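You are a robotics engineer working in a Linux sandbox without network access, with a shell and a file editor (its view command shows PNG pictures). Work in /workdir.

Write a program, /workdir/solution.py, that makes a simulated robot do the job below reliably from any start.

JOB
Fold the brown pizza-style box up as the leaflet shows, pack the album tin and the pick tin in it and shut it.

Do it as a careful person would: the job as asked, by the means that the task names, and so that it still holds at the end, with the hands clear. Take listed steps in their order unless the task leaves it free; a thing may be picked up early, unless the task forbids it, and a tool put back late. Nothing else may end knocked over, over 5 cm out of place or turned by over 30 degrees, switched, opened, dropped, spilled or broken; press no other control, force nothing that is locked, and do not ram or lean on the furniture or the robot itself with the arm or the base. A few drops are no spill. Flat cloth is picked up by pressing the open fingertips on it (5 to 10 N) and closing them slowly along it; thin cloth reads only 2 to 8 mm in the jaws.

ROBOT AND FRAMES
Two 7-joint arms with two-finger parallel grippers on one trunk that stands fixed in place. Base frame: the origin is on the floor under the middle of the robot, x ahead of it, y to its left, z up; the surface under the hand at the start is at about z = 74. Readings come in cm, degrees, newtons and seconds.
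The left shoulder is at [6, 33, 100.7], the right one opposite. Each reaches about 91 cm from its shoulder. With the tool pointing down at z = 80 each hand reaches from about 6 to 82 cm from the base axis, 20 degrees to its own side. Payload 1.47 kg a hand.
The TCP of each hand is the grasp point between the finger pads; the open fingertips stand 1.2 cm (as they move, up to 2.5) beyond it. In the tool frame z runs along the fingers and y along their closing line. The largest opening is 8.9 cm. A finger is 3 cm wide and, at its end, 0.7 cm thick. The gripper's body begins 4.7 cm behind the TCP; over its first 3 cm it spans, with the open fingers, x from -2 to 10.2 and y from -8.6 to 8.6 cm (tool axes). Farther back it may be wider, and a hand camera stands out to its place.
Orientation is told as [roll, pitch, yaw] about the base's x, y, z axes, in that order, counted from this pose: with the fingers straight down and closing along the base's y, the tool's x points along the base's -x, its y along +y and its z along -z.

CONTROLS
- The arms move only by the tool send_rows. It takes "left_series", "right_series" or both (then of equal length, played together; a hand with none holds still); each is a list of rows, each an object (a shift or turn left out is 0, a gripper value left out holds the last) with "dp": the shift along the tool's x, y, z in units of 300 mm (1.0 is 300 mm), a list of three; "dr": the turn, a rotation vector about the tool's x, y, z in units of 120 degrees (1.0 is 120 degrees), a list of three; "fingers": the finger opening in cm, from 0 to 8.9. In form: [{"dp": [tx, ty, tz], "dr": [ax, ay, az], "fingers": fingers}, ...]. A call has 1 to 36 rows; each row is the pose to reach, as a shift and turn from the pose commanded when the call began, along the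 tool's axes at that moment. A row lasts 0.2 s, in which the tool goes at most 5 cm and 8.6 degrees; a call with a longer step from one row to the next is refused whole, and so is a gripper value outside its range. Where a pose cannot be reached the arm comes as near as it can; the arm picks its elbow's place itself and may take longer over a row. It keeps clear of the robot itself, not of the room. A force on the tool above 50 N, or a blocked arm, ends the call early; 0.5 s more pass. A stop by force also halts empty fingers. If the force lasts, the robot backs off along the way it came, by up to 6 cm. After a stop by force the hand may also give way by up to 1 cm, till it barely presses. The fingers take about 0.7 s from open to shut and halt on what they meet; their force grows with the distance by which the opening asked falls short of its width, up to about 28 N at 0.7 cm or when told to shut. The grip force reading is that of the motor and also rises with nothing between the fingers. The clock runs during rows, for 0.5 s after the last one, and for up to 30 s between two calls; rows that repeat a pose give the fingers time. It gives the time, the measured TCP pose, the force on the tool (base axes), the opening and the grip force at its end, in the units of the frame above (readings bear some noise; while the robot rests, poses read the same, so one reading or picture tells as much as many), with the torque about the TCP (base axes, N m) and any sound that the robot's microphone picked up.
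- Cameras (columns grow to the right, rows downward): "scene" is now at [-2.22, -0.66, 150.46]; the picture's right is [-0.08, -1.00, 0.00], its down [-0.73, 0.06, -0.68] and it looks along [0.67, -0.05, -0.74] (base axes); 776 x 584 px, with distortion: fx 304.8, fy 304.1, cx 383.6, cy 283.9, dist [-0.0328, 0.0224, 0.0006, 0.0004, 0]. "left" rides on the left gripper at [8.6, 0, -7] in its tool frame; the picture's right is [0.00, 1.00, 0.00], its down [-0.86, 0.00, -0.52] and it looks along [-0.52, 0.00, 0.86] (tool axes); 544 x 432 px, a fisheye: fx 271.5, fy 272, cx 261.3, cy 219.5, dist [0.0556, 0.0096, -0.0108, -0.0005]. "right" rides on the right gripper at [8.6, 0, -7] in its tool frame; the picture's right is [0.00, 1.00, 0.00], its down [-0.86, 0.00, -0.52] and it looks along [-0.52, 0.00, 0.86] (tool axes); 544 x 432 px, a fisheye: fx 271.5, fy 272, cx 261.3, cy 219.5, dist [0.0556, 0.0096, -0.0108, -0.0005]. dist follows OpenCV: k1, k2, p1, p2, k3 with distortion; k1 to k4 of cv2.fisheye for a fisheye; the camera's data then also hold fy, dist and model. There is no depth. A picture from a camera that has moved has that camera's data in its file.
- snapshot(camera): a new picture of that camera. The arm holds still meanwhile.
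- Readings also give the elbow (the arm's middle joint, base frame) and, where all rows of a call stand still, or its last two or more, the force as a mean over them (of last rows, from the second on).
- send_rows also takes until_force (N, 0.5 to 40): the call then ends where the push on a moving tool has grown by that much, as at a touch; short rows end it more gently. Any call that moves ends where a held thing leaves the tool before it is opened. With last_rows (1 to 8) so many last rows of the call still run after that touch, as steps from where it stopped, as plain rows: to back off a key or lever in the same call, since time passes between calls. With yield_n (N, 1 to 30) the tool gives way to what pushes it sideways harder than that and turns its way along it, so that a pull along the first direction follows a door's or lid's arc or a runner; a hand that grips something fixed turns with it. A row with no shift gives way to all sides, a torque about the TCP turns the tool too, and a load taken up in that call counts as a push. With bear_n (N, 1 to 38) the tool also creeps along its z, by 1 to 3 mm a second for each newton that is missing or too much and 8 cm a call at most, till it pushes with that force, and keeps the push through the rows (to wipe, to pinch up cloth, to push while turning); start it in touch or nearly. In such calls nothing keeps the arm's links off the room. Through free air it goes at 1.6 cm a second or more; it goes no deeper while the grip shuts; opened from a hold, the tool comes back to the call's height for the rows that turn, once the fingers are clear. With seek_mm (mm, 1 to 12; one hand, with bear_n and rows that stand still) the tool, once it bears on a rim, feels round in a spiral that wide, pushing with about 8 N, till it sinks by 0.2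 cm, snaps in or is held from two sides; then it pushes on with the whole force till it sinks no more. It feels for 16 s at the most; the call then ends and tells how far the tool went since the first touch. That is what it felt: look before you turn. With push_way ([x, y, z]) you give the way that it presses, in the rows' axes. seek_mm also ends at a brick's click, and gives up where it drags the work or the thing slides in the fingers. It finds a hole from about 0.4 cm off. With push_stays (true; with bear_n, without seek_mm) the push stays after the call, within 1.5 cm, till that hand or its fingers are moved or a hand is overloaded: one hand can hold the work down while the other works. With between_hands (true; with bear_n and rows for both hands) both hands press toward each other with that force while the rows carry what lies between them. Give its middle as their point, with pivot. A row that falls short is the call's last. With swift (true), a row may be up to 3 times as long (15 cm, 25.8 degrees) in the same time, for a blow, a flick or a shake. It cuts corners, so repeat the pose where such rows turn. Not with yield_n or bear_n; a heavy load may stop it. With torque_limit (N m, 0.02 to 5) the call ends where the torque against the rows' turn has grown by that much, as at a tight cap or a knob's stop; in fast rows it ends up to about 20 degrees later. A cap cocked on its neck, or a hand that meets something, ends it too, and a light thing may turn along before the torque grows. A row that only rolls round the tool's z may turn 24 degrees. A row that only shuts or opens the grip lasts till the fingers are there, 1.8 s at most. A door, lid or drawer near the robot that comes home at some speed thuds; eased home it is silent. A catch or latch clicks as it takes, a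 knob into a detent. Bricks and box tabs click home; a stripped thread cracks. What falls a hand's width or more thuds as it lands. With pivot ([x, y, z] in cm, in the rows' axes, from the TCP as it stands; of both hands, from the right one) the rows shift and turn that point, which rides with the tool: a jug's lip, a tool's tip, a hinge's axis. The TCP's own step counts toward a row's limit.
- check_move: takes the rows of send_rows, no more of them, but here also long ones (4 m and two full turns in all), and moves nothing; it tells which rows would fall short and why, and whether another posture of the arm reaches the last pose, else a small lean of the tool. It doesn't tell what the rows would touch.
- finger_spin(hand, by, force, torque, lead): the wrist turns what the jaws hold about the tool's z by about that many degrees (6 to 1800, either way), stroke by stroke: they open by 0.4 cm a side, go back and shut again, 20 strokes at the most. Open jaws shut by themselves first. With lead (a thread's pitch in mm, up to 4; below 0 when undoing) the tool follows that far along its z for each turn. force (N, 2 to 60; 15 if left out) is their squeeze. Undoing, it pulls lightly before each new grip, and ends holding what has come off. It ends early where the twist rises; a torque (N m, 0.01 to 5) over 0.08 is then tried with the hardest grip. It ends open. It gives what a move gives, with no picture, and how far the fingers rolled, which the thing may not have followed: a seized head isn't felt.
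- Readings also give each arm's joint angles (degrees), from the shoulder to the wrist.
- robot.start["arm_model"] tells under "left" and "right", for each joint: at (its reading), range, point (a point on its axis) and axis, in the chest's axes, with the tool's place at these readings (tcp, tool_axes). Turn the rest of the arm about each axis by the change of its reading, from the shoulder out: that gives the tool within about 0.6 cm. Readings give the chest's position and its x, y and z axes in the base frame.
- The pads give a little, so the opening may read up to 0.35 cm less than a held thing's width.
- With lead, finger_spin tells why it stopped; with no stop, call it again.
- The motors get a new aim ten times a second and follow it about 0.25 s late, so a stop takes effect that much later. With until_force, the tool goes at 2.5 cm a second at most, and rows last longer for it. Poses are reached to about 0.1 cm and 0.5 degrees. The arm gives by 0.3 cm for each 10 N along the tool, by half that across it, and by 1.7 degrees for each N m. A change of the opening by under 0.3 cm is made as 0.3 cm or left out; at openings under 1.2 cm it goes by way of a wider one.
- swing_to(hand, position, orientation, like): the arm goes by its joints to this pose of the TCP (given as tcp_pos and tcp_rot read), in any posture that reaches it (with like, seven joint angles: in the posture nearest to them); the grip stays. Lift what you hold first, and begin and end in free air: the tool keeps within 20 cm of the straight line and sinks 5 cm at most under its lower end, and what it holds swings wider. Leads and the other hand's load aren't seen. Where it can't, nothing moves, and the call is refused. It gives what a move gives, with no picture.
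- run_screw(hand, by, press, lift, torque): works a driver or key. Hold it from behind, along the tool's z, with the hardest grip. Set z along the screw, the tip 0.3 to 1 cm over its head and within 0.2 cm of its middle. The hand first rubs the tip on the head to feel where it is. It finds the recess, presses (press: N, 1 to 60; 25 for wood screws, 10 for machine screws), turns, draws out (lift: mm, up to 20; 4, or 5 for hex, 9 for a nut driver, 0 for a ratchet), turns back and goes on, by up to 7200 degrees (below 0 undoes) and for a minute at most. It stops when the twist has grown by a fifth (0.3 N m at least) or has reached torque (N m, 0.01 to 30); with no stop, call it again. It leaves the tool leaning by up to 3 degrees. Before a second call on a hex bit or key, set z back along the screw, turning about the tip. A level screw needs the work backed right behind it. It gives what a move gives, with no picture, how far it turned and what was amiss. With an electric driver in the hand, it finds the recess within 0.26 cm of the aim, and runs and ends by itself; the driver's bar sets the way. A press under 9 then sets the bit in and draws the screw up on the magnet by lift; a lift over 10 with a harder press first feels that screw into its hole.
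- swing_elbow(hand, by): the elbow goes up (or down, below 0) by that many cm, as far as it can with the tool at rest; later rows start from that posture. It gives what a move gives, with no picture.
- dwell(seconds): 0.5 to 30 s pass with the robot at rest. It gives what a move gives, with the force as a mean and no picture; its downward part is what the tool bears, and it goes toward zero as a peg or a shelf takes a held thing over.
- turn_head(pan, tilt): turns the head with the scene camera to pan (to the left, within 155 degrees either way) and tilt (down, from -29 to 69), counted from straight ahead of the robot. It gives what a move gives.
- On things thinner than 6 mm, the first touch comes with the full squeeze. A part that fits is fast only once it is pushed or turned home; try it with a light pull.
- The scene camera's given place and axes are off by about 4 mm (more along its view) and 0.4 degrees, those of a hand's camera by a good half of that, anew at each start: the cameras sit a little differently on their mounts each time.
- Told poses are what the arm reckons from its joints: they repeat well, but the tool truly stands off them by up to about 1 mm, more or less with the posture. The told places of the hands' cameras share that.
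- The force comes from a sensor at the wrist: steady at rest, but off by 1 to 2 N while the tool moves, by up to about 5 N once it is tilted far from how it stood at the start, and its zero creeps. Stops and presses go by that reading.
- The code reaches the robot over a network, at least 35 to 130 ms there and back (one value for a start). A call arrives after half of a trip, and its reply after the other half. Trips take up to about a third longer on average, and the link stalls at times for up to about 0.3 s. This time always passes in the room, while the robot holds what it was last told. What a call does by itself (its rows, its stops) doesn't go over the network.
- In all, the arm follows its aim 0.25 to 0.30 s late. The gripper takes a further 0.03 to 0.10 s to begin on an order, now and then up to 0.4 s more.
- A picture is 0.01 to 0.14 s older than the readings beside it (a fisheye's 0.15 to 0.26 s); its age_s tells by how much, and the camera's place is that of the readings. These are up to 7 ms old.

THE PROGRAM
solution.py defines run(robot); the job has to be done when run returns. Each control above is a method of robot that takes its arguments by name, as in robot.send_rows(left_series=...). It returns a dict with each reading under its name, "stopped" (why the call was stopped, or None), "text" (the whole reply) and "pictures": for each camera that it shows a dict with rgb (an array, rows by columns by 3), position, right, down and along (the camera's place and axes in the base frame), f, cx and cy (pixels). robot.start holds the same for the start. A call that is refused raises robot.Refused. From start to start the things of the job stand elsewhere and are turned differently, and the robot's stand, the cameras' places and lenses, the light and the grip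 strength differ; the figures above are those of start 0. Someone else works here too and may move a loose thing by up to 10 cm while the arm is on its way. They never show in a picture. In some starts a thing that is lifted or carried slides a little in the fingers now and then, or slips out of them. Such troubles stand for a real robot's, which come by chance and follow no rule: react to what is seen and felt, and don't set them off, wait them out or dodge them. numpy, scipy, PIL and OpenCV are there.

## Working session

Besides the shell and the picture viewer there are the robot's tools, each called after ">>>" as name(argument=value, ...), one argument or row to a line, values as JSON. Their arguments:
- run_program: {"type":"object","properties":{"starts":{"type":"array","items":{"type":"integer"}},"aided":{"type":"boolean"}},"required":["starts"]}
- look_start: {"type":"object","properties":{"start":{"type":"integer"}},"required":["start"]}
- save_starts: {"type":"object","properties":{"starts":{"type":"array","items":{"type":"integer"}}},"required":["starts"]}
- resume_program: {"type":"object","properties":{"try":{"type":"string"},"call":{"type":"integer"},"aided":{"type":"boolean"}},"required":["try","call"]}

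Start 0 reads:
clock: 0.0
left_tcp_pos: [44.72, 12.09, 102.48]
left_tcp_rot: [0.0, -0.1, 0.1]
left_wrist_force: [0.0, 0.0, 0.0]
left_wrist_torque: [0.0, 0.0, 0.0]
left_width: 8.87
left_finger_force: 0.2
left_joint angles: [40.8, -7.6, -11.7, 115.6, -1.7, 71.8, -150.2]
left_elbow: [7.59, 33.02, 130.39]
right_tcp_pos: [43.38, -28.57, 101.47]
right_tcp_rot: [0.0, 0.1, 0.0]
right_wrist_force: [0.0, 0.0, 0.0]
right_wrist_torque: [0.0, 0.0, 0.0]
right_width: 8.87
right_finger_force: 0.0
right_joint angles: [67.4, -32.8, -49.2, 127.4, -24.8, 76.8, -150.8]
right_elbow: [4.71, -46.49, 127.21]
chest position: [0.0, -0.0, 100.7]
chest axes: [[1.0, 0.0004, 0.0], [-0.0004, 1.0, 0.0], [0.0, 0.0, 1.0]]
head pan, tilt: [-4.7, 47.5]
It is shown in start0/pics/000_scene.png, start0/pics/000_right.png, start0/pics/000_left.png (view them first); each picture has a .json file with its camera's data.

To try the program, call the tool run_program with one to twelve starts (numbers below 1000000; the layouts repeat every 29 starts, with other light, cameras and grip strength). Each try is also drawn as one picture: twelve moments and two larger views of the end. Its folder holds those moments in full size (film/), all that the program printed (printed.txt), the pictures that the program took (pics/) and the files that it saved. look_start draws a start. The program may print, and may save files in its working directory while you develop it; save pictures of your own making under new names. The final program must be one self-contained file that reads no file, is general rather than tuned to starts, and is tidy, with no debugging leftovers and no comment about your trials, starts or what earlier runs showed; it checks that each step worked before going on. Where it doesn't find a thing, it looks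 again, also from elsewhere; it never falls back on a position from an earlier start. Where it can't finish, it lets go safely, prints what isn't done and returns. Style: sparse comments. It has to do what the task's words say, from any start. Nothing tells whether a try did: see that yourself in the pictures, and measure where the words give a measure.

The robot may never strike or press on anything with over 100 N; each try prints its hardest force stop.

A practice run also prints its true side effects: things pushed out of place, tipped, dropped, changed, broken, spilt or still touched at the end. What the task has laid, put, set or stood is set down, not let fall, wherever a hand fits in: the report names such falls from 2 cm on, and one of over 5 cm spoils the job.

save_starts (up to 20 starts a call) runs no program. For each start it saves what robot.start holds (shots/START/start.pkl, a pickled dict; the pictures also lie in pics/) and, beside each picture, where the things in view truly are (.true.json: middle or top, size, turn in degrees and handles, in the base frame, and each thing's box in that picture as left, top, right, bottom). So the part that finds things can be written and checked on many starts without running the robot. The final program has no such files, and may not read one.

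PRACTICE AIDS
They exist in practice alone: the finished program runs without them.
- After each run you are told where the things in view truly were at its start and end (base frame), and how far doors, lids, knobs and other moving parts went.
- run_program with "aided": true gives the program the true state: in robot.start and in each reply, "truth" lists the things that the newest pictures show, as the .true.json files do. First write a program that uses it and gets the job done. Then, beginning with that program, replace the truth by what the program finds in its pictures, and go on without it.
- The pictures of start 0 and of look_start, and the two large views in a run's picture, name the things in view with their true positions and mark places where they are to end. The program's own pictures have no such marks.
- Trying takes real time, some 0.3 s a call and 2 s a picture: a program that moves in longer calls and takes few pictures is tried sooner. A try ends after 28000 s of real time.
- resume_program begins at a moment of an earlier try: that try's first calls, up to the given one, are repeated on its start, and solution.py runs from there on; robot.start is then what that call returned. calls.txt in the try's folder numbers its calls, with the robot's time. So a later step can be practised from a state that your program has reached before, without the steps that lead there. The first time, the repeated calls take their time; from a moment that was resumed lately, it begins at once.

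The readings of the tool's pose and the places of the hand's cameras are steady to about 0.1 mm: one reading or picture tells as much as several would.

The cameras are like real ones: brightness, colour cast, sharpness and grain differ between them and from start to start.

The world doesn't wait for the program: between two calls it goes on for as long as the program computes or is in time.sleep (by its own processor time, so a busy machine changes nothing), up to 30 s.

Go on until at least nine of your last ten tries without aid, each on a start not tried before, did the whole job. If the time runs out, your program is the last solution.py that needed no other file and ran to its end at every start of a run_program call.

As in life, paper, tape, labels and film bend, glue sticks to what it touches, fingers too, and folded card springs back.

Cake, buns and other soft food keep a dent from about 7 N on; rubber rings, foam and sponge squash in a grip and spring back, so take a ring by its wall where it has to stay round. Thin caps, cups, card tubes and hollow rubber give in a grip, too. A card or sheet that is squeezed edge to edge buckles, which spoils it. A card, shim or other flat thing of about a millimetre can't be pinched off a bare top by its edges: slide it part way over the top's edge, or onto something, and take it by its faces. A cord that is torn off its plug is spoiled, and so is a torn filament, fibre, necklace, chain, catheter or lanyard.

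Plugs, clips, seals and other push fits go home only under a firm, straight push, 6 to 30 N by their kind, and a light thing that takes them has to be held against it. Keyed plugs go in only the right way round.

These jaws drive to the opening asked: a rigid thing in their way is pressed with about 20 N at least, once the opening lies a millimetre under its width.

```bash
cd /workdir; ls -laR . | head -50; cat start0/pics/*.json; nproc; free -g; python3 -c "import cv2, scipy, numpy; print(cv2.__version__, scipy.__version__, numpy.__version__)"; pip list 2>/dev/null
```

```text
.:
total 16
drwxr-xr-x  4 agent agent 4096 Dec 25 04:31 .
drwxr-xr-x 22 root  root  4096 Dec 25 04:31 ..
drwxr-xr-x  2 agent agent 4096 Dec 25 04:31 pics
drwxr-xr-x  3 agent agent 4096 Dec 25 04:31 start0

./pics:
total 8
drwxr-xr-x 2 agent agent 4096 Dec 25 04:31 .
drwxr-xr-x 4 agent agent 4096 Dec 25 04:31 ..

./start0:
total 12
drwxr-xr-x 3 agent agent 4096 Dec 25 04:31 .
drwxr-xr-x 4 agent agent 4096 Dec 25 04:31 ..
drwxr-xr-x 2 agent agent 4096 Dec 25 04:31 pics

./start0/pics:
total 1336
drwxr-xr-x 2 agent agent   4096 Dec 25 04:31 .
drwxr-xr-x 3 agent agent   4096 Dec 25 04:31 ..
-rw-r--r-- 1 agent agent    269 Jan  1  1970 000_left.json
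-rw-r--r-- 1 agent agent 350197 Jan  1  1970 000_left.png
-rw-r--r-- 1 agent agent    272 Jan  1  1970 000_right.json
-rw-r--r-- 1 agent agent 363490 Jan  1  1970 000_right.png
-rw-r--r-- 1 agent agent    275 Jan  1  1970 000_scene.json
-rw-r--r-- 1 agent agent 627350 Jan  1  1970 000_scene.png
{"position": [36.18, 12.01, 109.44], "right": [-0.0, 1.0, -0.0001], "down": [0.8546, 0.0001, 0.5194], "along": [0.5194, -0.0001, -0.8546], "f": 271.5, "cx": 261.3, "cy": 219.5, "fy": 272.0, "dist": [0.0556, 0.0096, -0.0108, -0.0005], "model": "fisheye", "age_s": 0.191}{"position": [34.83, -28.47, 108.57], "right": [0.0013, 1.0, 0.0002], "down": [0.8569, -0.0012, 0.5155], "along": [0.5155, -0.0005, -0.8569], "f": 271.5, "cx": 261.3, "cy": 219.5, "fy": 272.0, "dist": [0.0556, 0.0096, -0.0108, -0.0005], "model": "fisheye", "age_s": 0.167}{"position": [-2.22, -0.66, 150.46], "right": [-0.0813, -0.9967, 0.0], "down": [-0.7349, 0.0599, -0.6755], "along": [0.6733, -0.0549, -0.7373], "f": 304.8, "cx": 383.6, "cy": 283.9, "fy": 304.1, "dist": [-0.0328, 0.0224, 0.0006, 0.0004, 0], "model": "radial", "age_s": 0.043}2
               total        used        free      shared  buff/cache   available
Mem:               3           0           3           0           0           3
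Swap:              0           0           0
4.12.0 1.16.1 2.3.5
```

View /workdir/start0/pics/000_scene.png

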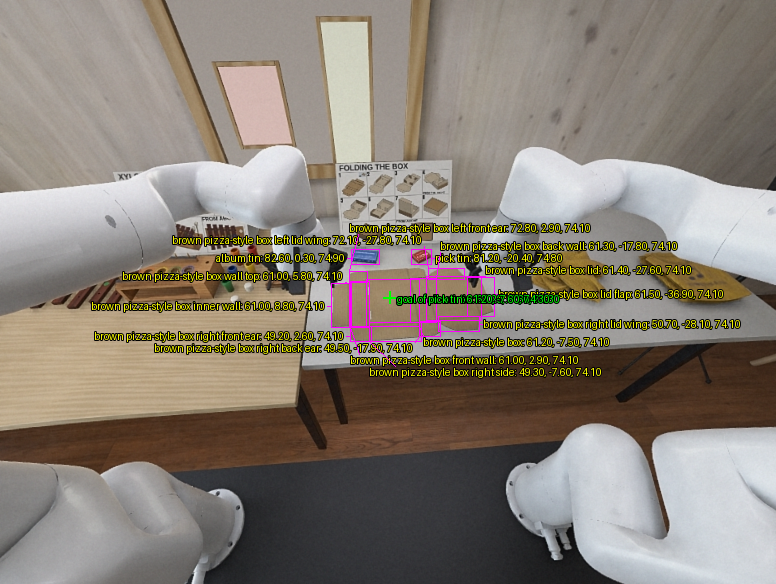

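View /workdir/start0/pics/000_right.png

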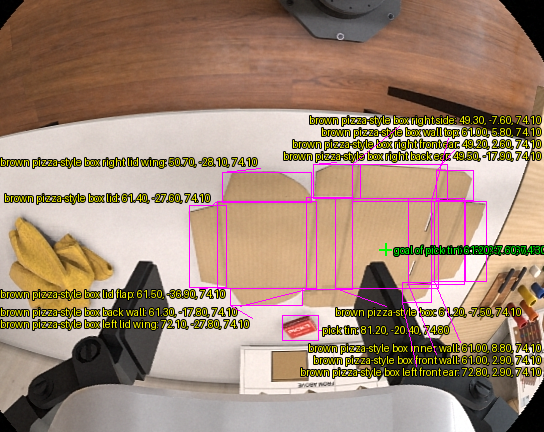

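View /workdir/start0/pics/000_left.png

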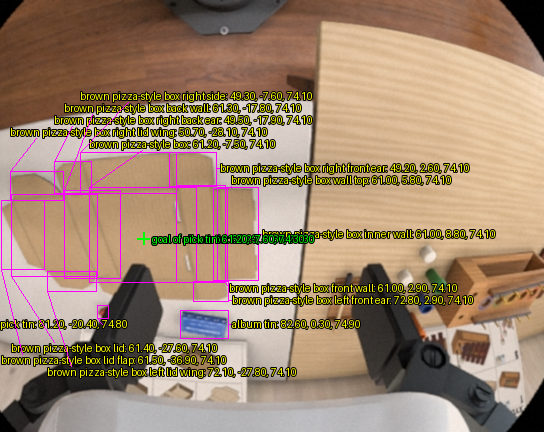

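>>> save_starts(
  starts=[0,1,2,3,4,5,6,7,8,9,10,11,12,13,14,15,16,17,18,19],
)

```text
shots/0: start.pkl, pics/000_scene.true.json, pics/000_right.true.json, pics/000_left.true.json
shots/1: start.pkl, pics/000_scene.true.json, pics/000_right.true.json, pics/000_left.true.json
shots/2: start.pkl, pics/000_scene.true.json, pics/000_right.true.json, pics/000_left.true.json
shots/3: start.pkl, pics/000_scene.true.json, pics/000_right.true.json, pics/000_left.true.json
shots/4: start.pkl, pics/000_scene.true.json, pics/000_right.true.json, pics/000_left.true.json
shots/5: start.pkl, pics/000_scene.true.json, pics/000_right.true.json, pics/000_left.true.json
shots/6: start.pkl, pics/000_scene.true.json, pics/000_right.true.json, pics/000_left.true.json
shots/7: start.pkl, pics/000_scene.true.json, pics/000_right.true.json, pics/000_left.true.json
shots/8: start.pkl, pics/000_scene.true.json, pics/000_right.true.json, pics/000_left.true.json
shots/9: start.pkl, pics/000_scene.true.json, pics/000_right.true.json, pics/000_left.true.json
shots/10: start.pkl, pics/000_scene.true.json, pics/000_right.true.json, pics/000_left.true.json
shots/11: start.pkl, pics/000_scene.true.json, pics/000_right.true.json, pics/000_left.true.json
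shots/12: start.pkl, pics/000_scene.true.json, pics/000_right.true.json, pics/000_left.true.json
shots/13: start.pkl, pics/000_scene.true.json, pics/000_right.true.json, pics/000_left.true.json
shots/14: start.pkl, pics/000_scene.true.json, pics/000_right.true.json, pics/000_left.true.json
shots/15: start.pkl, pics/000_scene.true.json, pics/000_right.true.json, pics/000_left.true.json
shots/16: start.pkl, pics/000_scene.true.json, pics/000_right.true.json, pics/000_left.true.json
shots/17: start.pkl, pics/000_scene.true.json, pics/000_right.true.json, pics/000_left.true.json
shots/18: start.pkl, pics/000_scene.true.json, pics/000_right.true.json, pics/000_left.true.json
shots/19: start.pkl, pics/000_scene.true.json, pics/000_right.true.json, pics/000_left.true.json
```

>>> save_starts(
  starts=[20,21,22,23,24,25,26,27,28],
)

```text
shots/20: start.pkl, pics/000_scene.true.json, pics/000_right.true.json, pics/000_left.true.json
shots/21: start.pkl, pics/000_scene.true.json, pics/000_right.true.json, pics/000_left.true.json
shots/22: start.pkl, pics/000_scene.true.json, pics/000_right.true.json, pics/000_left.true.json
shots/23: start.pkl, pics/000_scene.true.json, pics/000_right.true.json, pics/000_left.true.json
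shots/24: start.pkl, pics/000_scene.true.json, pics/000_right.true.json, pics/000_left.true.json
shots/25: start.pkl, pics/000_scene.true.json, pics/000_right.true.json, pics/000_left.true.json
shots/26: start.pkl, pics/000_scene.true.json, pics/000_right.true.json, pics/000_left.true.json
shots/27: start.pkl, pics/000_scene.true.json, pics/000_right.true.json, pics/000_left.true.json
shots/28: start.pkl, pics/000_scene.true.json, pics/000_right.true.json, pics/000_left.true.json
```

```bash
cd /workdir; ls shots/0 shots/0/pics; cat shots/0/pics/000_scene.true.json; echo; python3 -c "
import pickle
d=pickle.load(open('shots/0/start.pkl','rb'))
for k,v in d.items():
    if k=='pictures':
        for c,p in v.items(): print(c,{a:(b.shape if hasattr(b,'shape') else b) for a,b in p.items()})
    else: print(k,repr(v))
"
```

```text
shots/0:
pics
start.pkl

shots/0/pics:
000_left.json
000_left.png
000_left.true.json
000_right.json
000_right.png
000_right.true.json
000_scene.json
000_scene.png
000_scene.true.json
{"time_s": 0.0, "things": [{"name": "brown pizza-style box", "centre": [61.2, -7.5, 74.1], "size": [18.3, 15.3, 0.3], "yaw": -179.0, "tilt": 0, "foot_top_z": [74.0, 74.3], "box": [366, 279, 419, 326]}, {"name": "album tin", "centre": [82.6, 0.3, 74.9], "size": [9.4, 5.4, 1.8], "yaw": -102.0, "tilt": 0, "foot_top_z": [74.0, 75.8], "box": [351, 249, 379, 264]}, {"name": "brown pizza-style box inside", "top": [61.2, -7.6, 74.3], "size": [15.6, 11.6], "yaw": -179.0}, {"name": "pick tin", "centre": [81.2, -20.4, 74.8], "size": [6.0, 4.4, 1.6], "yaw": 120.0, "tilt": 0, "foot_top_z": [74.0, 75.6], "box": [411, 249, 431, 264]}, {"name": "brown pizza-style box right lid wing", "centre": [50.7, -28.1, 74.1], "handles": [[49.0, -29.3, 74.1]], "moves": "turns", "axis": [-0.01,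 1.0, 0.0], "pivot": [52.7, -27.7, 74.1], "now": 0.0, "shut_open": [90.0, 0.0], "box": [438, 316, 479, 331]}, {"name": "brown pizza-style box right back ear", "centre": [49.5, -17.9, 74.1], "handles": [[49.9, -20.1, 74.1]], "moves": "turns", "axis": [-1.0, -0.01, 0.0], "pivot": [49.4, -14.9, 74.1], "now": 0.0, "shut_open": [90.0, 0.0], "box": [419, 321, 440, 336]}, {"name": "brown pizza-style box right front ear", "centre": [49.2, 2.6, 74.1], "handles": [[49.6, 4.9, 74.1]], "moves": "turns", "axis": [1.0, 0.01, 0.0], "pivot": [49.2, -0.3, 74.1], "now": -0.0, "shut_open": [90.0, 0.0], "box": [350, 326, 371, 341]}, {"name": "brown pizza-style box lid", "centre": [61.4, -27.6, 74.1], "moves": "turns", "axis": [-1.0, -0.01, 0.0], "pivot": [61.3, -20.4, 74.1], "now": 0.0, "shut_open": [90.0, 0.0], "box": [426, 276, 481, 320]}, {"name": "brown pizza-style box inner wall", "centre": [61.0, 8.8, 74.1], "handles": [[60.9, 10.6, 74.1]], "moves": "turns", "axis": [1.0, 0.01, 0.0], "pivot": [61.0, 6.2, 74.1], "now": -0.0, "shut_open": [90.0, 0.0], "box": [331, 283, 349, 327]}, {"name": "brown pizza-style box wall top", "centre": [61.0, 5.8, 74.1], "moves": "turns", "axis": [1.0, 0.01, 0.0], "pivot": [61.0, 5.5, 74.1], "now": -0.0, "shut_open": [90.0, 0.0], "box": [349, 283, 351, 326]}, {"name": "brown pizza-style box lid flap", "centre": [61.5, -36.9, 74.1], "handles": [[61.6, -38.4, 74.1]], "moves": "turns", "axis": [-1.0, -0.01, 0.0], "pivot": [61.5, -34.7, 74.1], "now": 0.0, "shut_open": [90.0, 0.0], "box": [467, 277, 494, 316]}, {"name": "brown pizza-style box front wall", "centre": [61.0, 2.9, 74.1], "moves": "turns", "axis": [1.0, 0.01, 0.0], "pivot": [61.1, 0.2, 74.1], "now": -0.0, "shut_open": [90.0, 0.0], "box": [350, 281, 369, 327]}, {"name": "brown pizza-style box back wall",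 "centre": [61.3, -17.8, 74.1], "moves": "turns", "axis": [-1.0, -0.01, 0.0], "pivot": [61.3, -15.1, 74.1], "now": -0.0, "shut_open": [90.0, 0.0], "box": [410, 278, 436, 322]}, {"name": "brown pizza-style box right side", "centre": [49.3, -7.6, 74.1], "moves": "turns", "axis": [-0.01, 1.0, 0.0], "pivot": [52.0, -7.6, 74.1], "now": -0.0, "shut_open": [90.0, 0.0], "box": [369, 322, 421, 341]}, {"name": "brown pizza-style box left lid wing", "centre": [72.1, -27.8, 74.1], "handles": [[73.8, -29.0, 74.1]], "moves": "turns", "axis": [0.01, -1.0, 0.0], "pivot": [70.1, -27.5, 74.1], "now": 0.0, "shut_open": [90.0, 0.0], "box": [428, 268, 464, 279]}, {"name": "brown pizza-style box left front ear", "centre": [72.8, 2.9, 74.1], "handles": [[71.8, 5.2, 74.1]], "moves": "turns", "axis": [1.0, 0.01, 0.0], "pivot": [72.9, 0.0, 74.1], "now": -0.0, "shut_open": [90.0, 0.0], "box": [349, 271, 367, 282]}]}
stopped None
text 'clock: 0.0\nleft_tcp_pos: [44.72, 12.09, 102.48]\nleft_tcp_rot: [0.0, -0.1, 0.1]\nleft_wrist_force: [0.0, 0.0, 0.0]\nleft_wrist_torque: [0.0, 0.0, 0.0]\nleft_width: 8.87\nleft_finger_force: 0.2\nleft_joint angles: [40.8, -7.6, -11.7, 115.6, -1.7, 71.8, -150.2]\nleft_elbow: [7.59, 33.02, 130.39]\nright_tcp_pos: [43.38, -28.57, 101.47]\nright_tcp_rot: [0.0, 0.1, 0.0]\nright_wrist_force: [0.0, 0.0, 0.0]\nright_wrist_torque: [0.0, 0.0, 0.0]\nright_width: 8.87\nright_finger_force: 0.0\nright_joint angles: [67.4, -32.8, -49.2, 127.4, -24.8, 76.8, -150.8]\nright_elbow: [4.71, -46.49, 127.21]\nchest position: [0.0, -0.0, 100.7]\nchest axes: [[1.0, 0.0004, 0.0], [-0.0004, 1.0, 0.0], [0.0, 0.0, 1.0]]\nhead pan, tilt: [-4.7, 47.5]'
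clock 0.0
left_tcp_pos [44.72, 12.09, 102.48]
left_tcp_rot [0.0, -0.1, 0.1]
left_wrist_force [0.0, 0.0, 0.0]
left_wrist_torque [0.0, 0.0, 0.0]
left_width 8.87
left_finger_force 0.2
left_joint angles [40.8, -7.6, -11.7, 115.6, -1.7, 71.8, -150.2]
left_elbow [7.59, 33.02, 130.39]
right_tcp_pos [43.38, -28.57, 101.47]
right_tcp_rot [0.0, 0.1, 0.0]
right_wrist_force [0.0, 0.0, 0.0]
right_wrist_torque [0.0, 0.0, 0.0]
right_width 8.87
right_finger_force 0.0
right_joint angles [67.4, -32.8, -49.2, 127.4, -24.8, 76.8, -150.8]
right_elbow [4.71, -46.49, 127.21]
chest position [0.0, -0.0, 100.7]
chest axes [[1.0, 0.0004, 0.0], [-0.0004, 1.0, 0.0], [0.0, 0.0, 1.0]]
head pan, tilt [-4.7, 47.5]
scene {'position': (3,), 'right': (3,), 'down': (3,), 'along': (3,), 'f': 304.8, 'cx': 383.6, 'cy': 283.9, 'fy': 304.1, 'dist': (5,), 'model': 'radial', 'age_s': 0.043, 'rgb': (584, 776, 3)}
right {'position': (3,), 'right': (3,), 'down': (3,), 'along': (3,), 'f': 271.5, 'cx': 261.3, 'cy': 219.5, 'fy': 272.0, 'dist': (4,), 'model': 'fisheye', 'age_s': 0.167, 'rgb': (432, 544, 3)}
left {'position': (3,), 'right': (3,), 'down': (3,), 'along': (3,), 'f': 271.5, 'cx': 261.3, 'cy': 219.5, 'fy': 272.0, 'dist': (4,), 'model': 'fisheye', 'age_s': 0.191, 'rgb': (432, 544, 3)}
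arm_model {'left': {'at': [40.83, -7.61, -11.68, 115.58, -1.67, 71.77, -150.18], 'range': [[-175.0, 175.0], [-116.0, 118.0], [-175.0, 175.0], [-3.0, 181.0], [-175.0, 175.0], [-95.0, 178.0], [-175.0, 175.0]], 'point': [[6.0, 33.0, 0.0], [6.0, 33.0, 0.0], [3.07, 35.54, 29.04], [7.62, 33.01, 29.72], [38.08, 15.85, 26.43], [38.08, 15.85, 26.43], [44.7, 12.08, 16.75]], 'axis': [[0.0, 0.0, -1.0], [0.6538, 0.7567, 0.0], [0.1001, -0.0865, -0.9912], [0.4884, 0.8722, -0.0268], [-0.8252, 0.4716, 0.311], [0.4965, 0.8681, 0.001], [-0.0022, 0.0001, 1.0]], 'slides': [False, False, False, False, False, False, False], 'tcp': [44.73, 12.07, 1.77], 'tool_axes': [[-1.0, -0.0009, -0.0022], [-0.0009, 1.0, -0.0001], [0.0022, -0.0001, -1.0]]}, 'right': {'at': [67.38, -32.75, -49.21, 127.39, -24.8, 76.8, -150.81], 'range': [[-175.0, 175.0], [-116.0, 118.0], [-175.0, 175.0], [-3.0, 181.0], [-175.0, 175.0], [-95.0, 178.0], [-175.0, 175.0]], 'point': [[6.0, -33.0, 0.0], [6.0, -33.0, 0.0], [-0.1, -47.63, 24.64], [4.68, -46.5, 26.5], [36.78, -32.3, 25.47], [36.78, -32.3, 25.47], [43.4, -28.59, 15.76]], 'axis': [[0.0, 0.0, 1.0], [-0.923, 0.3847, 0.0], [-0.2081, -0.4994, 0.841], [-0.3581, 0.839, 0.4096], [0.8496, 0.4748, -0.2298], [-0.4875, 0.8731, 0.0015], [-0.0021, 0.0006, -1.0]], 'slides': [False, False, False, False, False, False, False], 'tcp': [43.36, -28.58, 0.78], 'tool_axes': [[-1.0, 0.0003, 0.0021], [0.0003, 1.0, 0.0006], [-0.0021, 0.0006, -1.0]]}}
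```

```bash
cd /workdir; python3 -c "
import pickle,json,numpy as np
for s in range(29):
    T={}
    for c in ['scene','left','right']:
        for t in json.load(open(f'shots/{s}/pics/000_{c}.true.json'))['things']:
            T[t['name'].replace('brown pizza-style ','')]=t
    d=pickle.load(open(f'shots/{s}/start.pkl','rb'))
    g=lambda n:(T[n].get('centre'),T[n].get('size'),T[n].get('yaw')) if n in T else None
    print(s,g('box'),T.get('box inside',{}).get('size'),'|',g('album tin'),'|',g('pick tin'),len(T),[k for k in T if not k.startswith('box') and 'tin' not in k])
"
python3 -c "
from PIL import Image
ims=[Image.open(f'/workdir/shots/{s}/pics/000_scene.png').crop((230,140,590,400)) for s in range(29)]
W=Image.new('RGB',(360*5,260*6))
for i,im in enumerate(ims): W.paste(im,(360*(i%5),260*(i//5)))
W.save('/workdir/all_scene.png')
"
```

```text
0 ([61.2, -7.5, 74.1], [18.3, 15.3, 0.3], -179.0) [15.6, 11.6] | ([82.6, 0.3, 74.9], [9.4, 5.4, 1.8], -102.0) | ([81.2, -20.4, 74.8], [6.0, 4.4, 1.6], 120.0) 16 []
1 ([64.0, -14.0, 74.1], [18.3, 15.3, 0.3], 10.0) [15.6, 11.6] | ([81.9, -5.7, 74.9], [9.4, 5.4, 1.8], -106.0) | ([81.4, -29.2, 74.8], [6.0, 4.4, 1.6], 108.0) 16 ['mallet stick', 'mallet head']
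2 ([60.5, -24.9, 74.1], [18.3, 15.3, 0.3], -180.0) [15.6, 11.6] | ([81.2, -17.8, 74.9], [9.4, 5.4, 1.8], 1.0) | ([82.3, -29.4, 74.8], [6.0, 4.4, 1.6], -151.0) 16 ['mallet stick']
3 ([61.3, 4.5, 74.1], [18.3, 15.3, 0.3], 175.0) [15.6, 11.6] | ([81.9, 6.1, 74.9], [9.4, 5.4, 1.8], 75.0) | ([81.7, -4.9, 74.8], [6.0, 4.4, 1.6], 71.0) 16 ['mallet head', 'mallet stick']
4 ([59.3, -16.6, 74.1], [18.3, 15.3, 0.3], 170.0) [15.6, 11.6] | ([79.6, 2.9, 74.9], [9.4, 5.4, 1.8], 77.0) | ([82.7, -14.6, 74.8], [6.0, 4.4, 1.6], 39.0) 16 []
5 ([59.0, 8.6, 74.1], [18.3, 15.3, 0.3], 162.0) [15.6, 11.6] | ([83.8, 16.9, 74.9], [9.4, 5.4, 1.8], 34.0) | ([72.0, -16.8, 74.8], [6.0, 4.4, 1.6], -112.0) 5 ['yellow t-shirt']
6 ([58.1, -1.9, 74.1], [18.3, 15.3, 0.3], -163.0) [15.6, 11.6] | ([76.3, 19.7, 74.9], [9.4, 5.4, 1.8], 56.0) | ([78.2, 7.2, 74.8], [6.0, 4.4, 1.6], -119.0) 15 ['mallet stick']
7 ([62.6, -21.5, 74.1], [18.3, 15.3, 0.3], 176.0) [15.6, 11.6] | ([76.5, 1.9, 74.9], [9.4, 5.4, 1.8], -112.0) | ([82.4, -25.9, 74.8], [6.0, 4.4, 1.6], -25.0) 15 ['green resonator tube', 'mallet head', 'blue resonator tube', 'orange-dot bar']
8 ([54.1, -2.6, 74.1], [18.3, 15.3, 0.3], -15.0) [15.6, 11.6] | ([81.5, 11.6, 74.9], [9.4, 5.4, 1.8], -82.0) | ([80.9, -15.5, 74.8], [6.0, 4.4, 1.6], 15.0) 16 []
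9 ([61.8, -2.5, 74.1], [18.3, 15.3, 0.3], -179.0) [15.6, 11.6] | ([82.2, 7.0, 74.9], [9.4, 5.4, 1.8], -105.0) | ([81.8, -6.2, 74.8], [6.0, 4.4, 1.6], -146.0) 16 ['mallet stick']
10 ([61.1, 16.5, 74.1], [18.3, 15.3, 0.3], -168.0) [15.6, 11.6] | ([82.0, 14.4, 74.9], [9.4, 5.4, 1.8], -86.0) | ([84.4, 2.9, 74.8], [6.0, 4.4, 1.6], -90.0) 16 []
11 ([56.8, -1.6, 74.1], [18.3, 15.3, 0.3], -175.0) [15.6, 11.6] | ([81.5, 1.3, 74.9], [9.4, 5.4, 1.8], -128.0) | ([80.3, -9.5, 74.8], [6.0, 4.4, 1.6], -124.0) 16 []
12 ([61.2, 1.5, 74.1], [18.3, 15.3, 0.3], -178.0) [15.6, 11.6] | ([82.2, 2.8, 74.9], [9.4, 5.4, 1.8], 105.0) | ([82.9, -19.0, 74.8], [6.0, 4.4, 1.6], 115.0) 16 ['mallet stick']
13 ([61.5, -9.6, 74.1], [18.3, 15.3, 0.3], -166.0) [15.6, 11.6] | ([82.9, -2.2, 74.9], [9.4, 5.4, 1.8], -90.0) | ([82.2, -11.9, 74.8], [6.0, 4.4, 1.6], 87.0) 13 []
14 ([60.4, -6.2, 74.1], [18.3, 15.3, 0.3], 10.0) [15.6, 11.6] | ([80.7, 13.2, 74.9], [9.4, 5.4, 1.8], 0.0) | ([82.7, -7.7, 74.8], [6.0, 4.4, 1.6], -82.0) 14 ['mallet head', 'green resonator tube', 'orange-dot bar']
15 ([56.5, 2.1, 74.1], [18.3, 15.3, 0.3], 164.0) [15.6, 11.6] | ([79.7, -16.8, 74.9], [9.4, 5.4, 1.8], 64.0) | ([81.9, 11.0, 74.8], [6.0, 4.4, 1.6], -177.0) 16 ['mallet head']
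16 ([58.1, -3.7, 74.1], [18.3, 15.3, 0.3], 167.0) [15.6, 11.6] | ([79.2, 18.1, 74.9], [9.4, 5.4, 1.8], -78.0) | ([80.6, -4.5, 74.8], [6.0, 4.4, 1.6], -99.0) 16 ['mallet head', 'green resonator tube']
17 ([59.5, 15.8, 74.1], [18.3, 15.3, 0.3], -164.0) [15.6, 11.6] | ([82.0, 7.6, 74.9], [9.4, 5.4, 1.8], 11.0) | ([82.6, -14.2, 74.8], [6.0, 4.4, 1.6], -50.0) 14 ['mallet stick', 'mallet head']
18 ([63.4, -25.7, 74.1], [18.3, 15.3, 0.3], 149.0) [15.6, 11.6] | ([71.5, -0.9, 74.9], [9.4, 5.4, 1.8], -56.0) | ([82.9, -18.5, 74.8], [6.0, 4.4, 1.6], -120.0) 16 ['green resonator tube', 'mallet head', 'orange-dot bar', 'blue resonator tube', 'green-dot bar']
19 ([59.2, -11.5, 74.1], [18.3, 15.3, 0.3], -164.0) [15.6, 11.6] | ([79.4, 3.6, 74.9], [9.4, 5.4, 1.8], -4.0) | ([81.7, -10.4, 74.8], [6.0, 4.4, 1.6], -26.0) 15 ['mallet stick']
20 ([56.7, -8.1, 74.1], [18.3, 15.3, 0.3], -2.0) [15.6, 11.6] | ([81.5, -3.0, 74.9], [9.4, 5.4, 1.8], -3.0) | ([81.7, 5.6, 74.8], [6.0, 4.4, 1.6], 101.0) 16 []
21 ([59.9, -16.5, 74.1], [18.3, 15.3, 0.3], 175.0) [15.6, 11.6] | ([73.2, 8.1, 74.9], [9.4, 5.4, 1.8], -120.0) | ([80.8, -24.2, 74.8], [6.0, 4.4, 1.6], 57.0) 15 ['mallet head', 'green resonator tube', 'blue resonator tube', 'yellow resonator tube', 'orange-dot bar']
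22 ([60.7, -24.2, 74.1], [18.3, 15.3, 0.3], -147.0) [15.6, 11.6] | ([77.1, -5.2, 74.9], [9.4, 5.4, 1.8], -69.0) | ([81.9, -16.9, 74.8], [6.0, 4.4, 1.6], 131.0) 14 ['mallet stick', 'stick rest', 'mallet head']
23 ([62.7, -7.5, 74.1], [18.3, 15.3, 0.3], -173.0) [15.6, 11.6] | ([79.8, 15.7, 74.9], [9.4, 5.4, 1.8], -86.0) | ([82.7, -6.5, 74.8], [6.0, 4.4, 1.6], 27.0) 16 []
24 ([58.9, -10.8, 74.1], [18.3, 15.3, 0.3], 165.0) [15.6, 11.6] | ([80.0, 10.9, 74.9], [9.4, 5.4, 1.8], -82.0) | ([82.7, -20.5, 74.8], [6.0, 4.4, 1.6], 133.0) 16 []
25 ([49.3, 13.9, 74.1], [18.3, 15.3, 0.3], 162.0) [15.6, 11.6] | ([74.3, 33.5, 74.9], [9.4, 5.4, 1.8], -129.0) | ([75.8, 10.1, 74.8], [6.0, 4.4, 1.6], -137.0) 16 []
26 ([58.1, -16.4, 74.1], [18.3, 15.3, 0.3], -143.0) [15.6, 11.6] | ([74.2, 6.0, 74.9], [9.4, 5.4, 1.8], 22.0) | ([76.6, -5.3, 74.8], [6.0, 4.4, 1.6], 107.0) 16 ['mallet stick']
27 ([57.1, -9.1, 74.1], [18.3, 15.3, 0.3], -12.0) [15.6, 11.6] | ([79.3, -11.1, 74.9], [9.4, 5.4, 1.8], -37.0) | ([77.8, -31.6, 74.8], [6.0, 4.4, 1.6], -29.0) 11 []
28 ([60.8, -21.7, 74.1], [18.3, 15.3, 0.3], -1.0) [15.6, 11.6] | ([81.5, -2.5, 74.9], [9.4, 5.4, 1.8], 30.0) | ([83.1, -25.4, 74.8], [6.0, 4.4, 1.6], 45.0) 14 ['mallet stick', 'mallet head']
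```

View /workdir/all_scene.png

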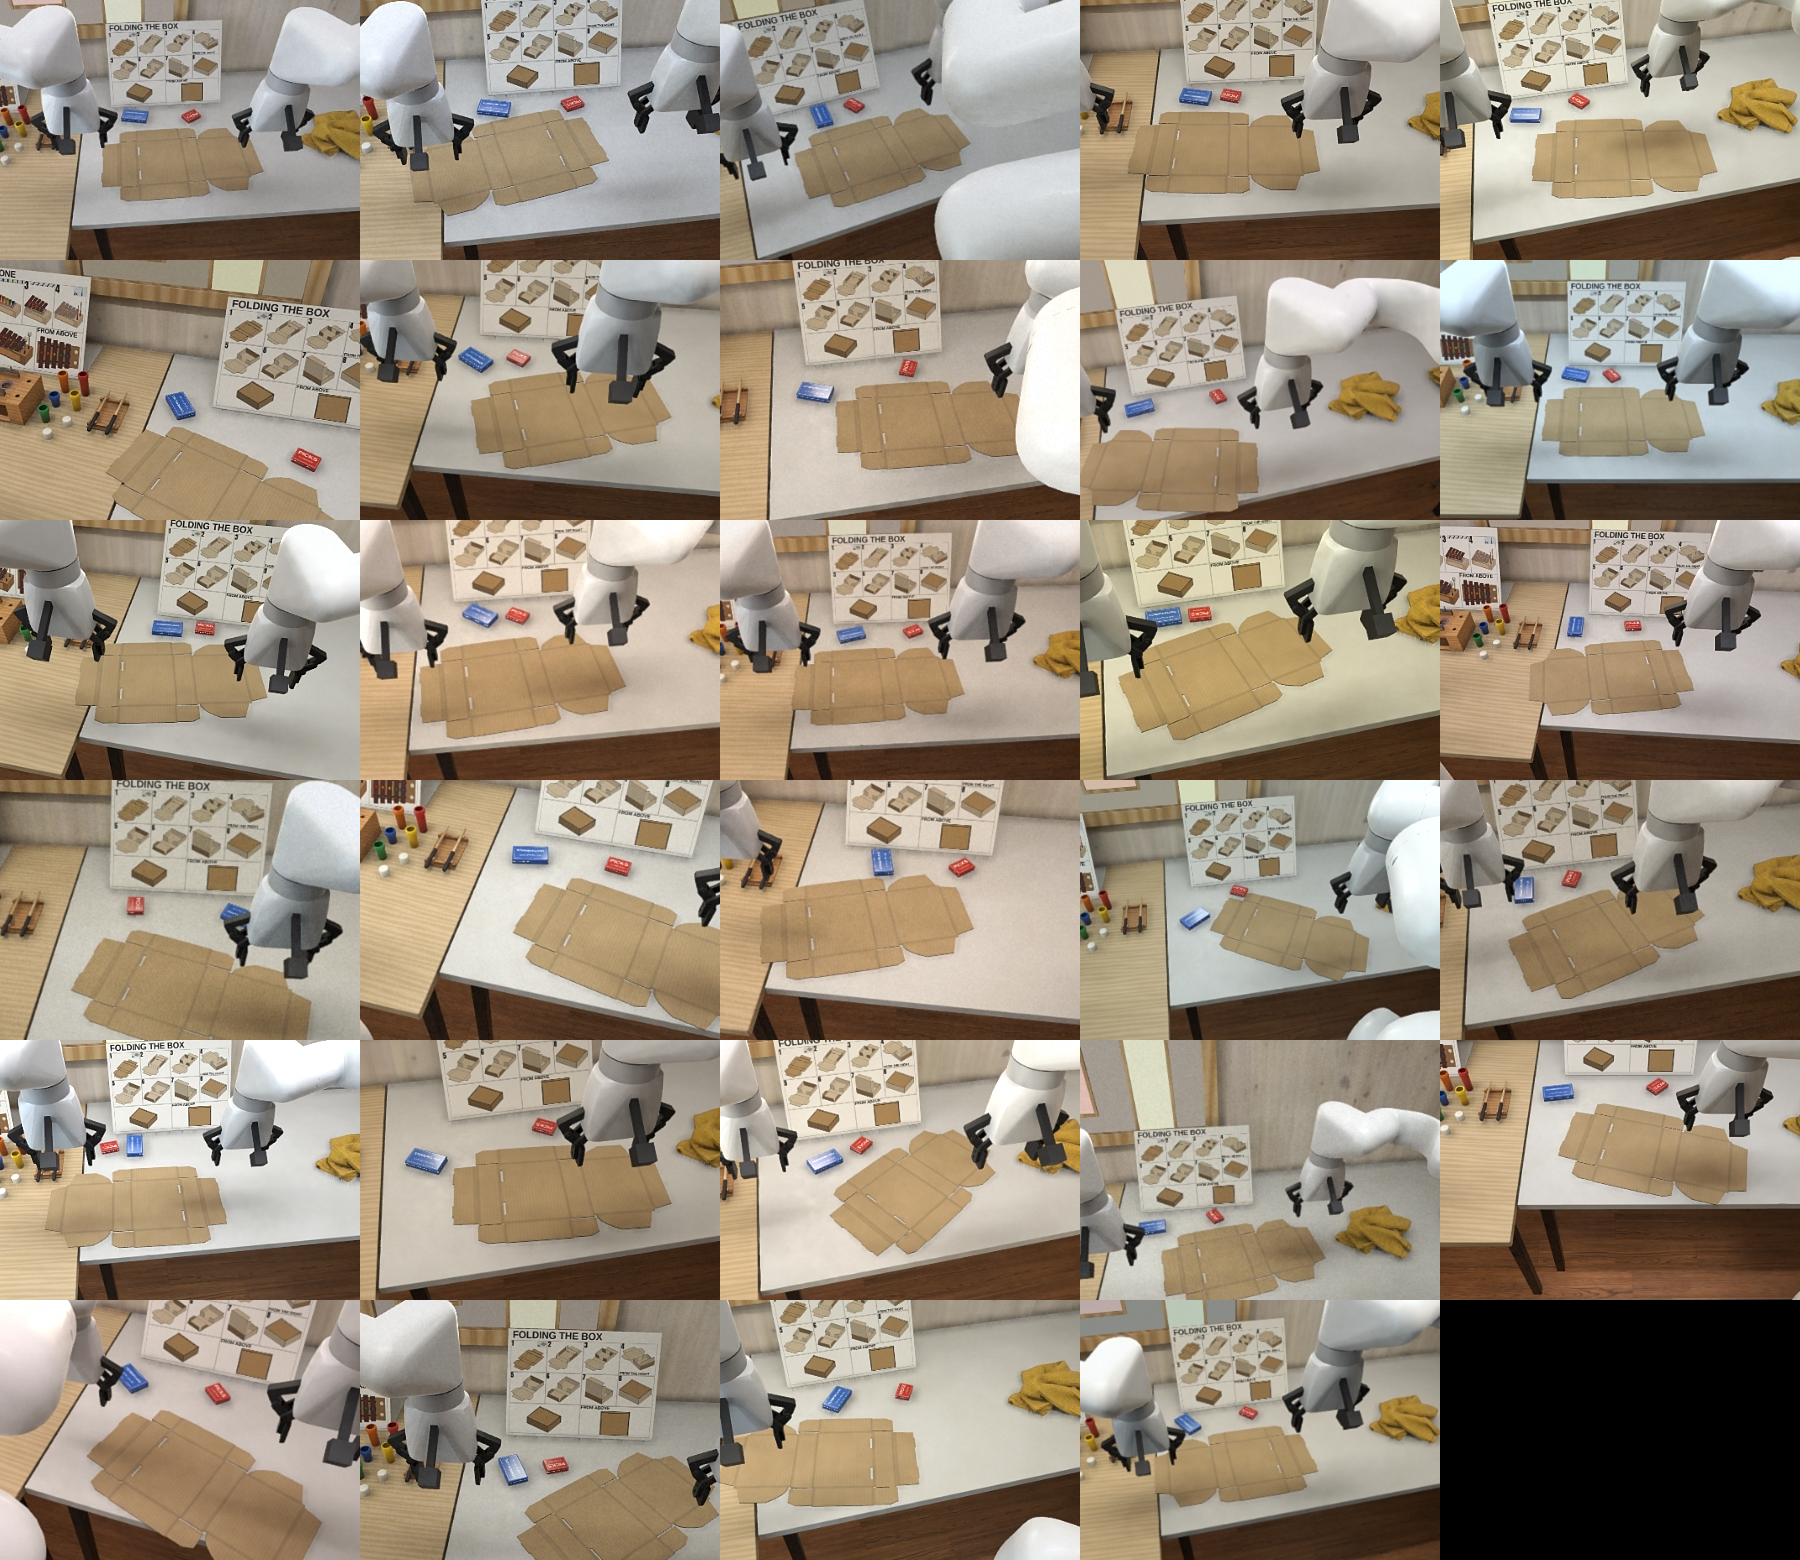

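```bash
cd /workdir; python3 -c "
from PIL import Image
im=Image.open('/workdir/shots/26/pics/000_scene.png').crop((370,160,550,290)).resize((1440,1040),Image.LANCZOS); im.save('v.png')
"
python3 -c "
import pickle,json,numpy as np
for s in range(29):
    d=pickle.load(open(f'shots/{s}/start.pkl','rb'))
    print(s,d['left_tcp_pos'],d['left_tcp_rot'],d['right_tcp_pos'],d['right_tcp_rot'],d['head pan, tilt'],d['pictures']['scene']['position'],d['pictures']['scene']['f'],d['chest position'], d['left_joint angles'], d['right_joint angles'])
"
```

```text
0 [44.72, 12.09, 102.48] [0.0, -0.1, 0.1] [43.38, -28.57, 101.47] [0.0, 0.1, 0.0] [-4.7, 47.5] [ -2.22  -0.66 150.46] 304.8 [0.0, -0.0, 100.7] [40.8, -7.6, -11.7, 115.6, -1.7, 71.8, -150.2] [67.4, -32.8, -49.2, 127.4, -24.8, 76.8, -150.8]
1 [45.48, 8.38, 97.66] [0.1, 0.1, 0.0] [42.77, -34.26, 103.7] [0.0, 0.1, -0.1] [-6.8, 47.2] [ -2.23  -0.96 150.5 ] 379.1 [-0.0, 0.03, 100.69] [28.1, -1.0, 3.9, 116.5, 0.1, 64.6, -148.1] [62.9, -37.8, -49.2, 125.1, -27.9, 82.7, -155.7]
2 [46.22, 1.81, 98.12] [0.0, 0.0, 0.0] [44.52, -37.85, 105.86] [0.0, 0.0, 0.0] [-21.5, 47.1] [ -2.71  -2.94 150.51] 348.2 [-0.0, -0.0, 100.71] [22.4, 7.3, 16.3, 106.1, -2.2, 66.9, -140.6] [-74.0, -32.9, 51.3, 118.6, 25.2, 84.1, 149.5]
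3 [46.6, 25.99, 101.53] [0.2, 0.0, 0.0] [41.66, -20.2, 101.98] [0.0, 0.0, 0.0] [-3.8, 49.6] [ -2.39  -0.52 150.17] 358.6 [0.0, -0.01, 100.72] [85.1, -32.2, -61.5, 120.6, -28.8, 77.9, -145.6] [79.9, -31.9, -48.7, 126.4, -24.0, 77.1, -138.5]
4 [44.84, 11.54, 104.28] [0.0, 0.0, 0.0] [54.12, -30.22, 100.72] [0.0, 0.0, -0.2] [-11.9, 48.7] [ -2.47  -1.63 150.3 ] 349.6 [-0.01, -0.0, 100.7] [41.2, -7.1, -11.5, 112.1, -1.5, 74.8, -149.8] [103.2, -29.6, -85.0, 107.5, -30.3, 77.3, -153.6]
5 [33.52, 62.09, 107.48] [0.0, 0.0, -0.1] [45.91, -65.77, 108.01] [0.0, 0.0, 0.0] [14.4, 41.1] [ -1.95   2.12 151.39] 418.2 [-0.02, -0.0, 100.69] [-55.2, -15.3, 7.4, 115.0, 2.0, 80.2, 131.5] [-17.0, 8.4, -24.8, 89.1, 3.5, 83.4, 138.1]
6 [44.69, 23.63, 101.4] [-0.1, 0.1, 0.0] [37.97, -9.65, 108.02] [0.0, -0.1, -0.1] [5.6, 49.7] [ -2.44   0.76 150.16] 371.6 [0.0, -0.01, 100.7] [38.3, -16.5, -22.0, 124.8, -6.4, 70.7, -160.8] [45.6, -16.2, -8.0, 114.9, -2.3, 81.1, -141.7]
7 [50.85, 58.55, 100.29] [0.0, 0.0, 0.0] [40.42, -34.53, 106.3] [0.0, 0.0, 0.0] [-9.8, 46.0] [ -2.19  -1.38 150.66] 388.9 [-0.0, 0.0, 100.69] [0.4, 9.0, -32.4, 101.6, 5.1, 70.8, 146.6] [-64.6, -41.3, 43.6, 124.6, 27.1, 88.0, 150.0]
8 [42.96, 17.12, 107.22] [0.0, 0.1, 0.1] [41.06, -21.41, 102.84] [0.0, 0.0, 0.1] [-13.3, 43.3] [ -2.07  -1.92 151.06] 320.2 [-0.01, -0.01, 100.7] [39.3, -15.3, -13.8, 115.0, -3.6, 80.0, -153.4] [78.5, -34.7, -47.3, 126.6, -25.2, 79.6, -138.4]
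9 [42.97, 17.19, 104.61] [0.0, 0.0, 0.1] [41.72, -20.12, 106.51] [0.0, 0.0, 0.0] [0.2, 47.7] [-2.2100e+00  2.0000e-02  1.5044e+02] 309.2 [-0.01, 0.01, 100.7] [39.6, -15.4, -14.4, 119.4, -3.9, 75.7, -153.3] [80.5, -31.5, -46.5, 119.2, -22.4, 84.1, -139.0]
10 [39.06, 24.76, 105.86] [0.0, -0.1, 0.1] [45.21, -9.93, 99.3] [0.0, 0.0, 0.0] [11.3, 46.9] [ -2.3    1.58 150.55] 360.8 [-0.0, 0.01, 100.72] [81.5, -45.9, -45.8, 125.4, -31.1, 90.3, -134.2] [30.3, -3.7, 0.2, 116.7, 0.0, 66.9, -149.5]
11 [43.91, 14.63, 99.55] [0.0, 0.0, 0.0] [47.42, -20.93, 99.17] [0.0, 0.0, 0.0] [-6.0, 49.7] [ -2.38  -0.83 150.11] 385.1 [0.0, -0.0, 100.68] [39.7, -10.5, -12.9, 123.2, -2.5, 67.1, -152.0] [105.1, -41.8, -70.6, 119.0, -39.7, 80.3, -131.6]
12 [43.59, 15.59, 104.0] [0.0, -0.1, 0.0] [41.28, -20.99, 107.0] [0.0, -0.1, 0.0] [-3.2, 47.4] [ -2.2   -0.46 150.48] 323.5 [0.01, 0.0, 100.7] [40.0, -13.0, -13.6, 118.2, -3.2, 74.4, -152.4] [79.3, -33.2, -45.4, 119.5, -23.1, 85.5, -139.1]
13 [38.4, 7.61, 105.94] [0.1, 0.0, 0.0] [37.9, -26.6, 108.29] [0.0, -0.1, -0.1] [-12.9, 48.6] [ -2.49  -1.77 150.31] 417.3 [0.01, 0.01, 100.69] [39.8, -13.1, -1.5, 115.5, -0.4, 77.7, -141.6] [73.6, -45.0, -40.4, 123.8, -27.4, 93.0, -138.9]
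14 [45.01, 66.8, 104.09] [0.0, 0.1, 0.0] [42.73, -17.81, 107.66] [0.0, -0.1, 0.0] [4.2, 48.6] [ -2.31   0.58 150.32] 303.8 [-0.01, -0.01, 100.71] [-27.8, 7.5, -14.1, 96.0, 1.8, 76.8, 137.8] [83.1, -26.4, -48.0, 114.5, -19.4, 84.2, -139.6]
15 [35.53, 60.07, 104.19] [0.1, 0.0, -0.1] [43.67, -15.37, 100.03] [0.0, 0.0, 0.0] [4.1, 44.1] [ -1.93   0.59 150.95] 420.5 [0.0, -0.02, 100.7] [-52.0, -15.5, 8.4, 120.5, 2.2, 74.8, 135.4] [83.3, -19.6, -51.9, 123.1, -16.3, 70.1, -141.2]
16 [35.1, 60.48, 100.49] [0.0, 0.1, 0.0] [41.75, -20.05, 103.74] [0.0, -0.1, 0.0] [14.3, 50.9] [ -2.75   1.9  150.  ] 423.5 [0.0, 0.02, 100.69] [-39.8, -14.6, -3.2, 125.8, -0.9, 68.8, 137.4] [81.0, -32.2, -48.3, 123.6, -23.9, 80.0, -138.1]
17 [48.97, 30.41, 100.09] [0.0, -0.1, 0.1] [38.33, -56.63, 105.45] [0.0, 0.0, 0.1] [6.5, 50.6] [ -2.52   0.87 150.03] 402.9 [0.0, -0.02, 100.69] [76.7, -23.0, -64.3, 119.9, -21.8, 71.9, -158.5] [-47.8, -15.6, 10.1, 118.4, 2.8, 77.0, 141.2]
18 [51.88, 56.65, 98.08] [0.0, 0.0, 0.0] [40.33, -37.15, 105.15] [0.0, 0.0, 0.0] [-10.0, 47.4] [ -2.31  -1.4  150.47] 304.9 [-0.0, 0.02, 100.7] [0.4, 9.5, -29.7, 104.5, 5.1, 67.3, 149.0] [-57.3, -35.2, 37.8, 127.0, 20.9, 82.7, 152.4]
19 [52.38, 9.59, 99.33] [0.0, 0.0, 0.0] [41.21, -21.05, 103.75] [0.0, 0.0, 0.0] [-10.6, 48.5] [ -2.42  -1.45 150.32] 381.1 [-0.01, -0.0, 100.7] [4.2, 9.5, 24.4, 102.0, -4.1, 69.4, -150.2] [79.6, -34.3, -47.4, 124.8, -24.9, 80.9, -138.1]
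20 [44.76, 11.72, 105.88] [0.0, 0.0, 0.0] [49.32, -25.14, 98.47] [0.0, -0.1, 0.0] [-6.2, 48.6] [ -2.33  -0.85 150.31] 329.1 [0.0, 0.0, 100.7] [41.3, -7.4, -11.7, 109.7, -1.5, 77.5, -149.9] [80.5, -15.8, -64.7, 120.4, -15.5, 67.2, -157.2]
21 [49.86, 60.22, 98.26] [0.0, 0.0, 0.0] [39.87, -23.41, 105.45] [0.0, 0.0, 0.1] [-9.8, 49.0] [ -2.45  -1.34 150.25] 419.2 [0.01, 0.0, 100.69] [-1.0, 9.8, -33.2, 104.2, 5.8, 67.7, 144.0] [76.1, -38.7, -44.0, 125.1, -25.9, 85.4, -138.7]
22 [53.93, 8.87, 98.18] [0.0, 0.0, -0.1] [37.52, -33.53, 108.26] [0.2, 0.0, -0.3] [-12.0, 47.6] [ -2.37  -1.67 150.45] 376.8 [-0.02, -0.02, 100.7] [3.7, 13.4, 25.7, 99.3, -6.2, 68.7, -149.0] [69.7, -52.7, -42.3, 124.4, -32.5, 98.0, -144.0]
23 [42.71, 17.82, 102.53] [0.0, 0.0, 0.0] [56.16, -31.15, 98.63] [0.0, 0.0, -0.1] [-7.6, 37.1] [ -1.49  -1.16 151.99] 310.7 [-0.01, -0.02, 100.69] [39.1, -16.2, -14.7, 123.5, -4.3, 72.3, -153.8] [110.0, -39.9, -87.8, 104.6, -40.6, 80.2, -148.8]
24 [38.12, 56.87, 107.69] [0.0, 0.0, 0.0] [43.76, -23.82, 99.71] [0.0, 0.0, 0.0] [-0.3, 56.7] [-3.1000e+00 -4.0000e-02  1.4925e+02] 345.6 [-0.01, -0.0, 100.69] [-47.3, -15.4, 9.2, 114.6, 2.5, 80.7, 141.1] [87.5, -39.3, -59.1, 126.9, -33.7, 78.2, -136.9]
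25 [44.59, 31.3, 98.03] [0.0, 0.0, 0.0] [38.23, -8.47, 106.76] [0.0, 0.0, 0.0] [18.3, 51.5] [ -2.95   2.39 149.92] 409.6 [-0.01, -0.01, 100.71] [-65.1, -34.0, 57.0, 130.1, 29.4, 72.4, 157.2] [45.7, -14.5, -7.3, 115.4, -1.9, 79.0, -141.0]
26 [44.02, 14.21, 103.87] [0.0, 0.0, 0.0] [42.17, -30.31, 103.49] [0.0, 0.1, 0.0] [3.8, 41.6] [ -1.73   0.57 151.32] 408.2 [-0.02, 0.01, 100.71] [70.1, -14.1, -39.3, 116.3, -9.2, 74.9, -145.8] [63.6, -35.8, -45.8, 126.6, -25.1, 81.0, -152.0]
27 [38.35, 7.94, 106.31] [0.0, 0.0, 0.0] [28.62, -66.06, 100.29] [0.0, 0.0, 0.0] [-13.6, 49.4] [ -2.59  -1.85 150.2 ] 366.0 [-0.0, 0.0, 100.71] [39.8, -13.6, -1.8, 115.4, -0.4, 78.2, -141.8] [-37.2, -15.2, -16.7, 126.1, -4.6, 68.5, 128.4]
28 [45.74, 7.2, 97.94] [-0.1, -0.1, 0.1] [40.08, -28.4, 108.25] [-0.1, 0.0, 0.0] [-12.0, 46.4] [ -2.27  -1.69 150.62] 310.1 [-0.02, -0.0, 100.69] [28.3, 0.3, 4.7, 114.6, 0.0, 65.0, -146.9] [72.3, -42.0, -43.5, 121.2, -27.5, 91.8, -143.8]
```

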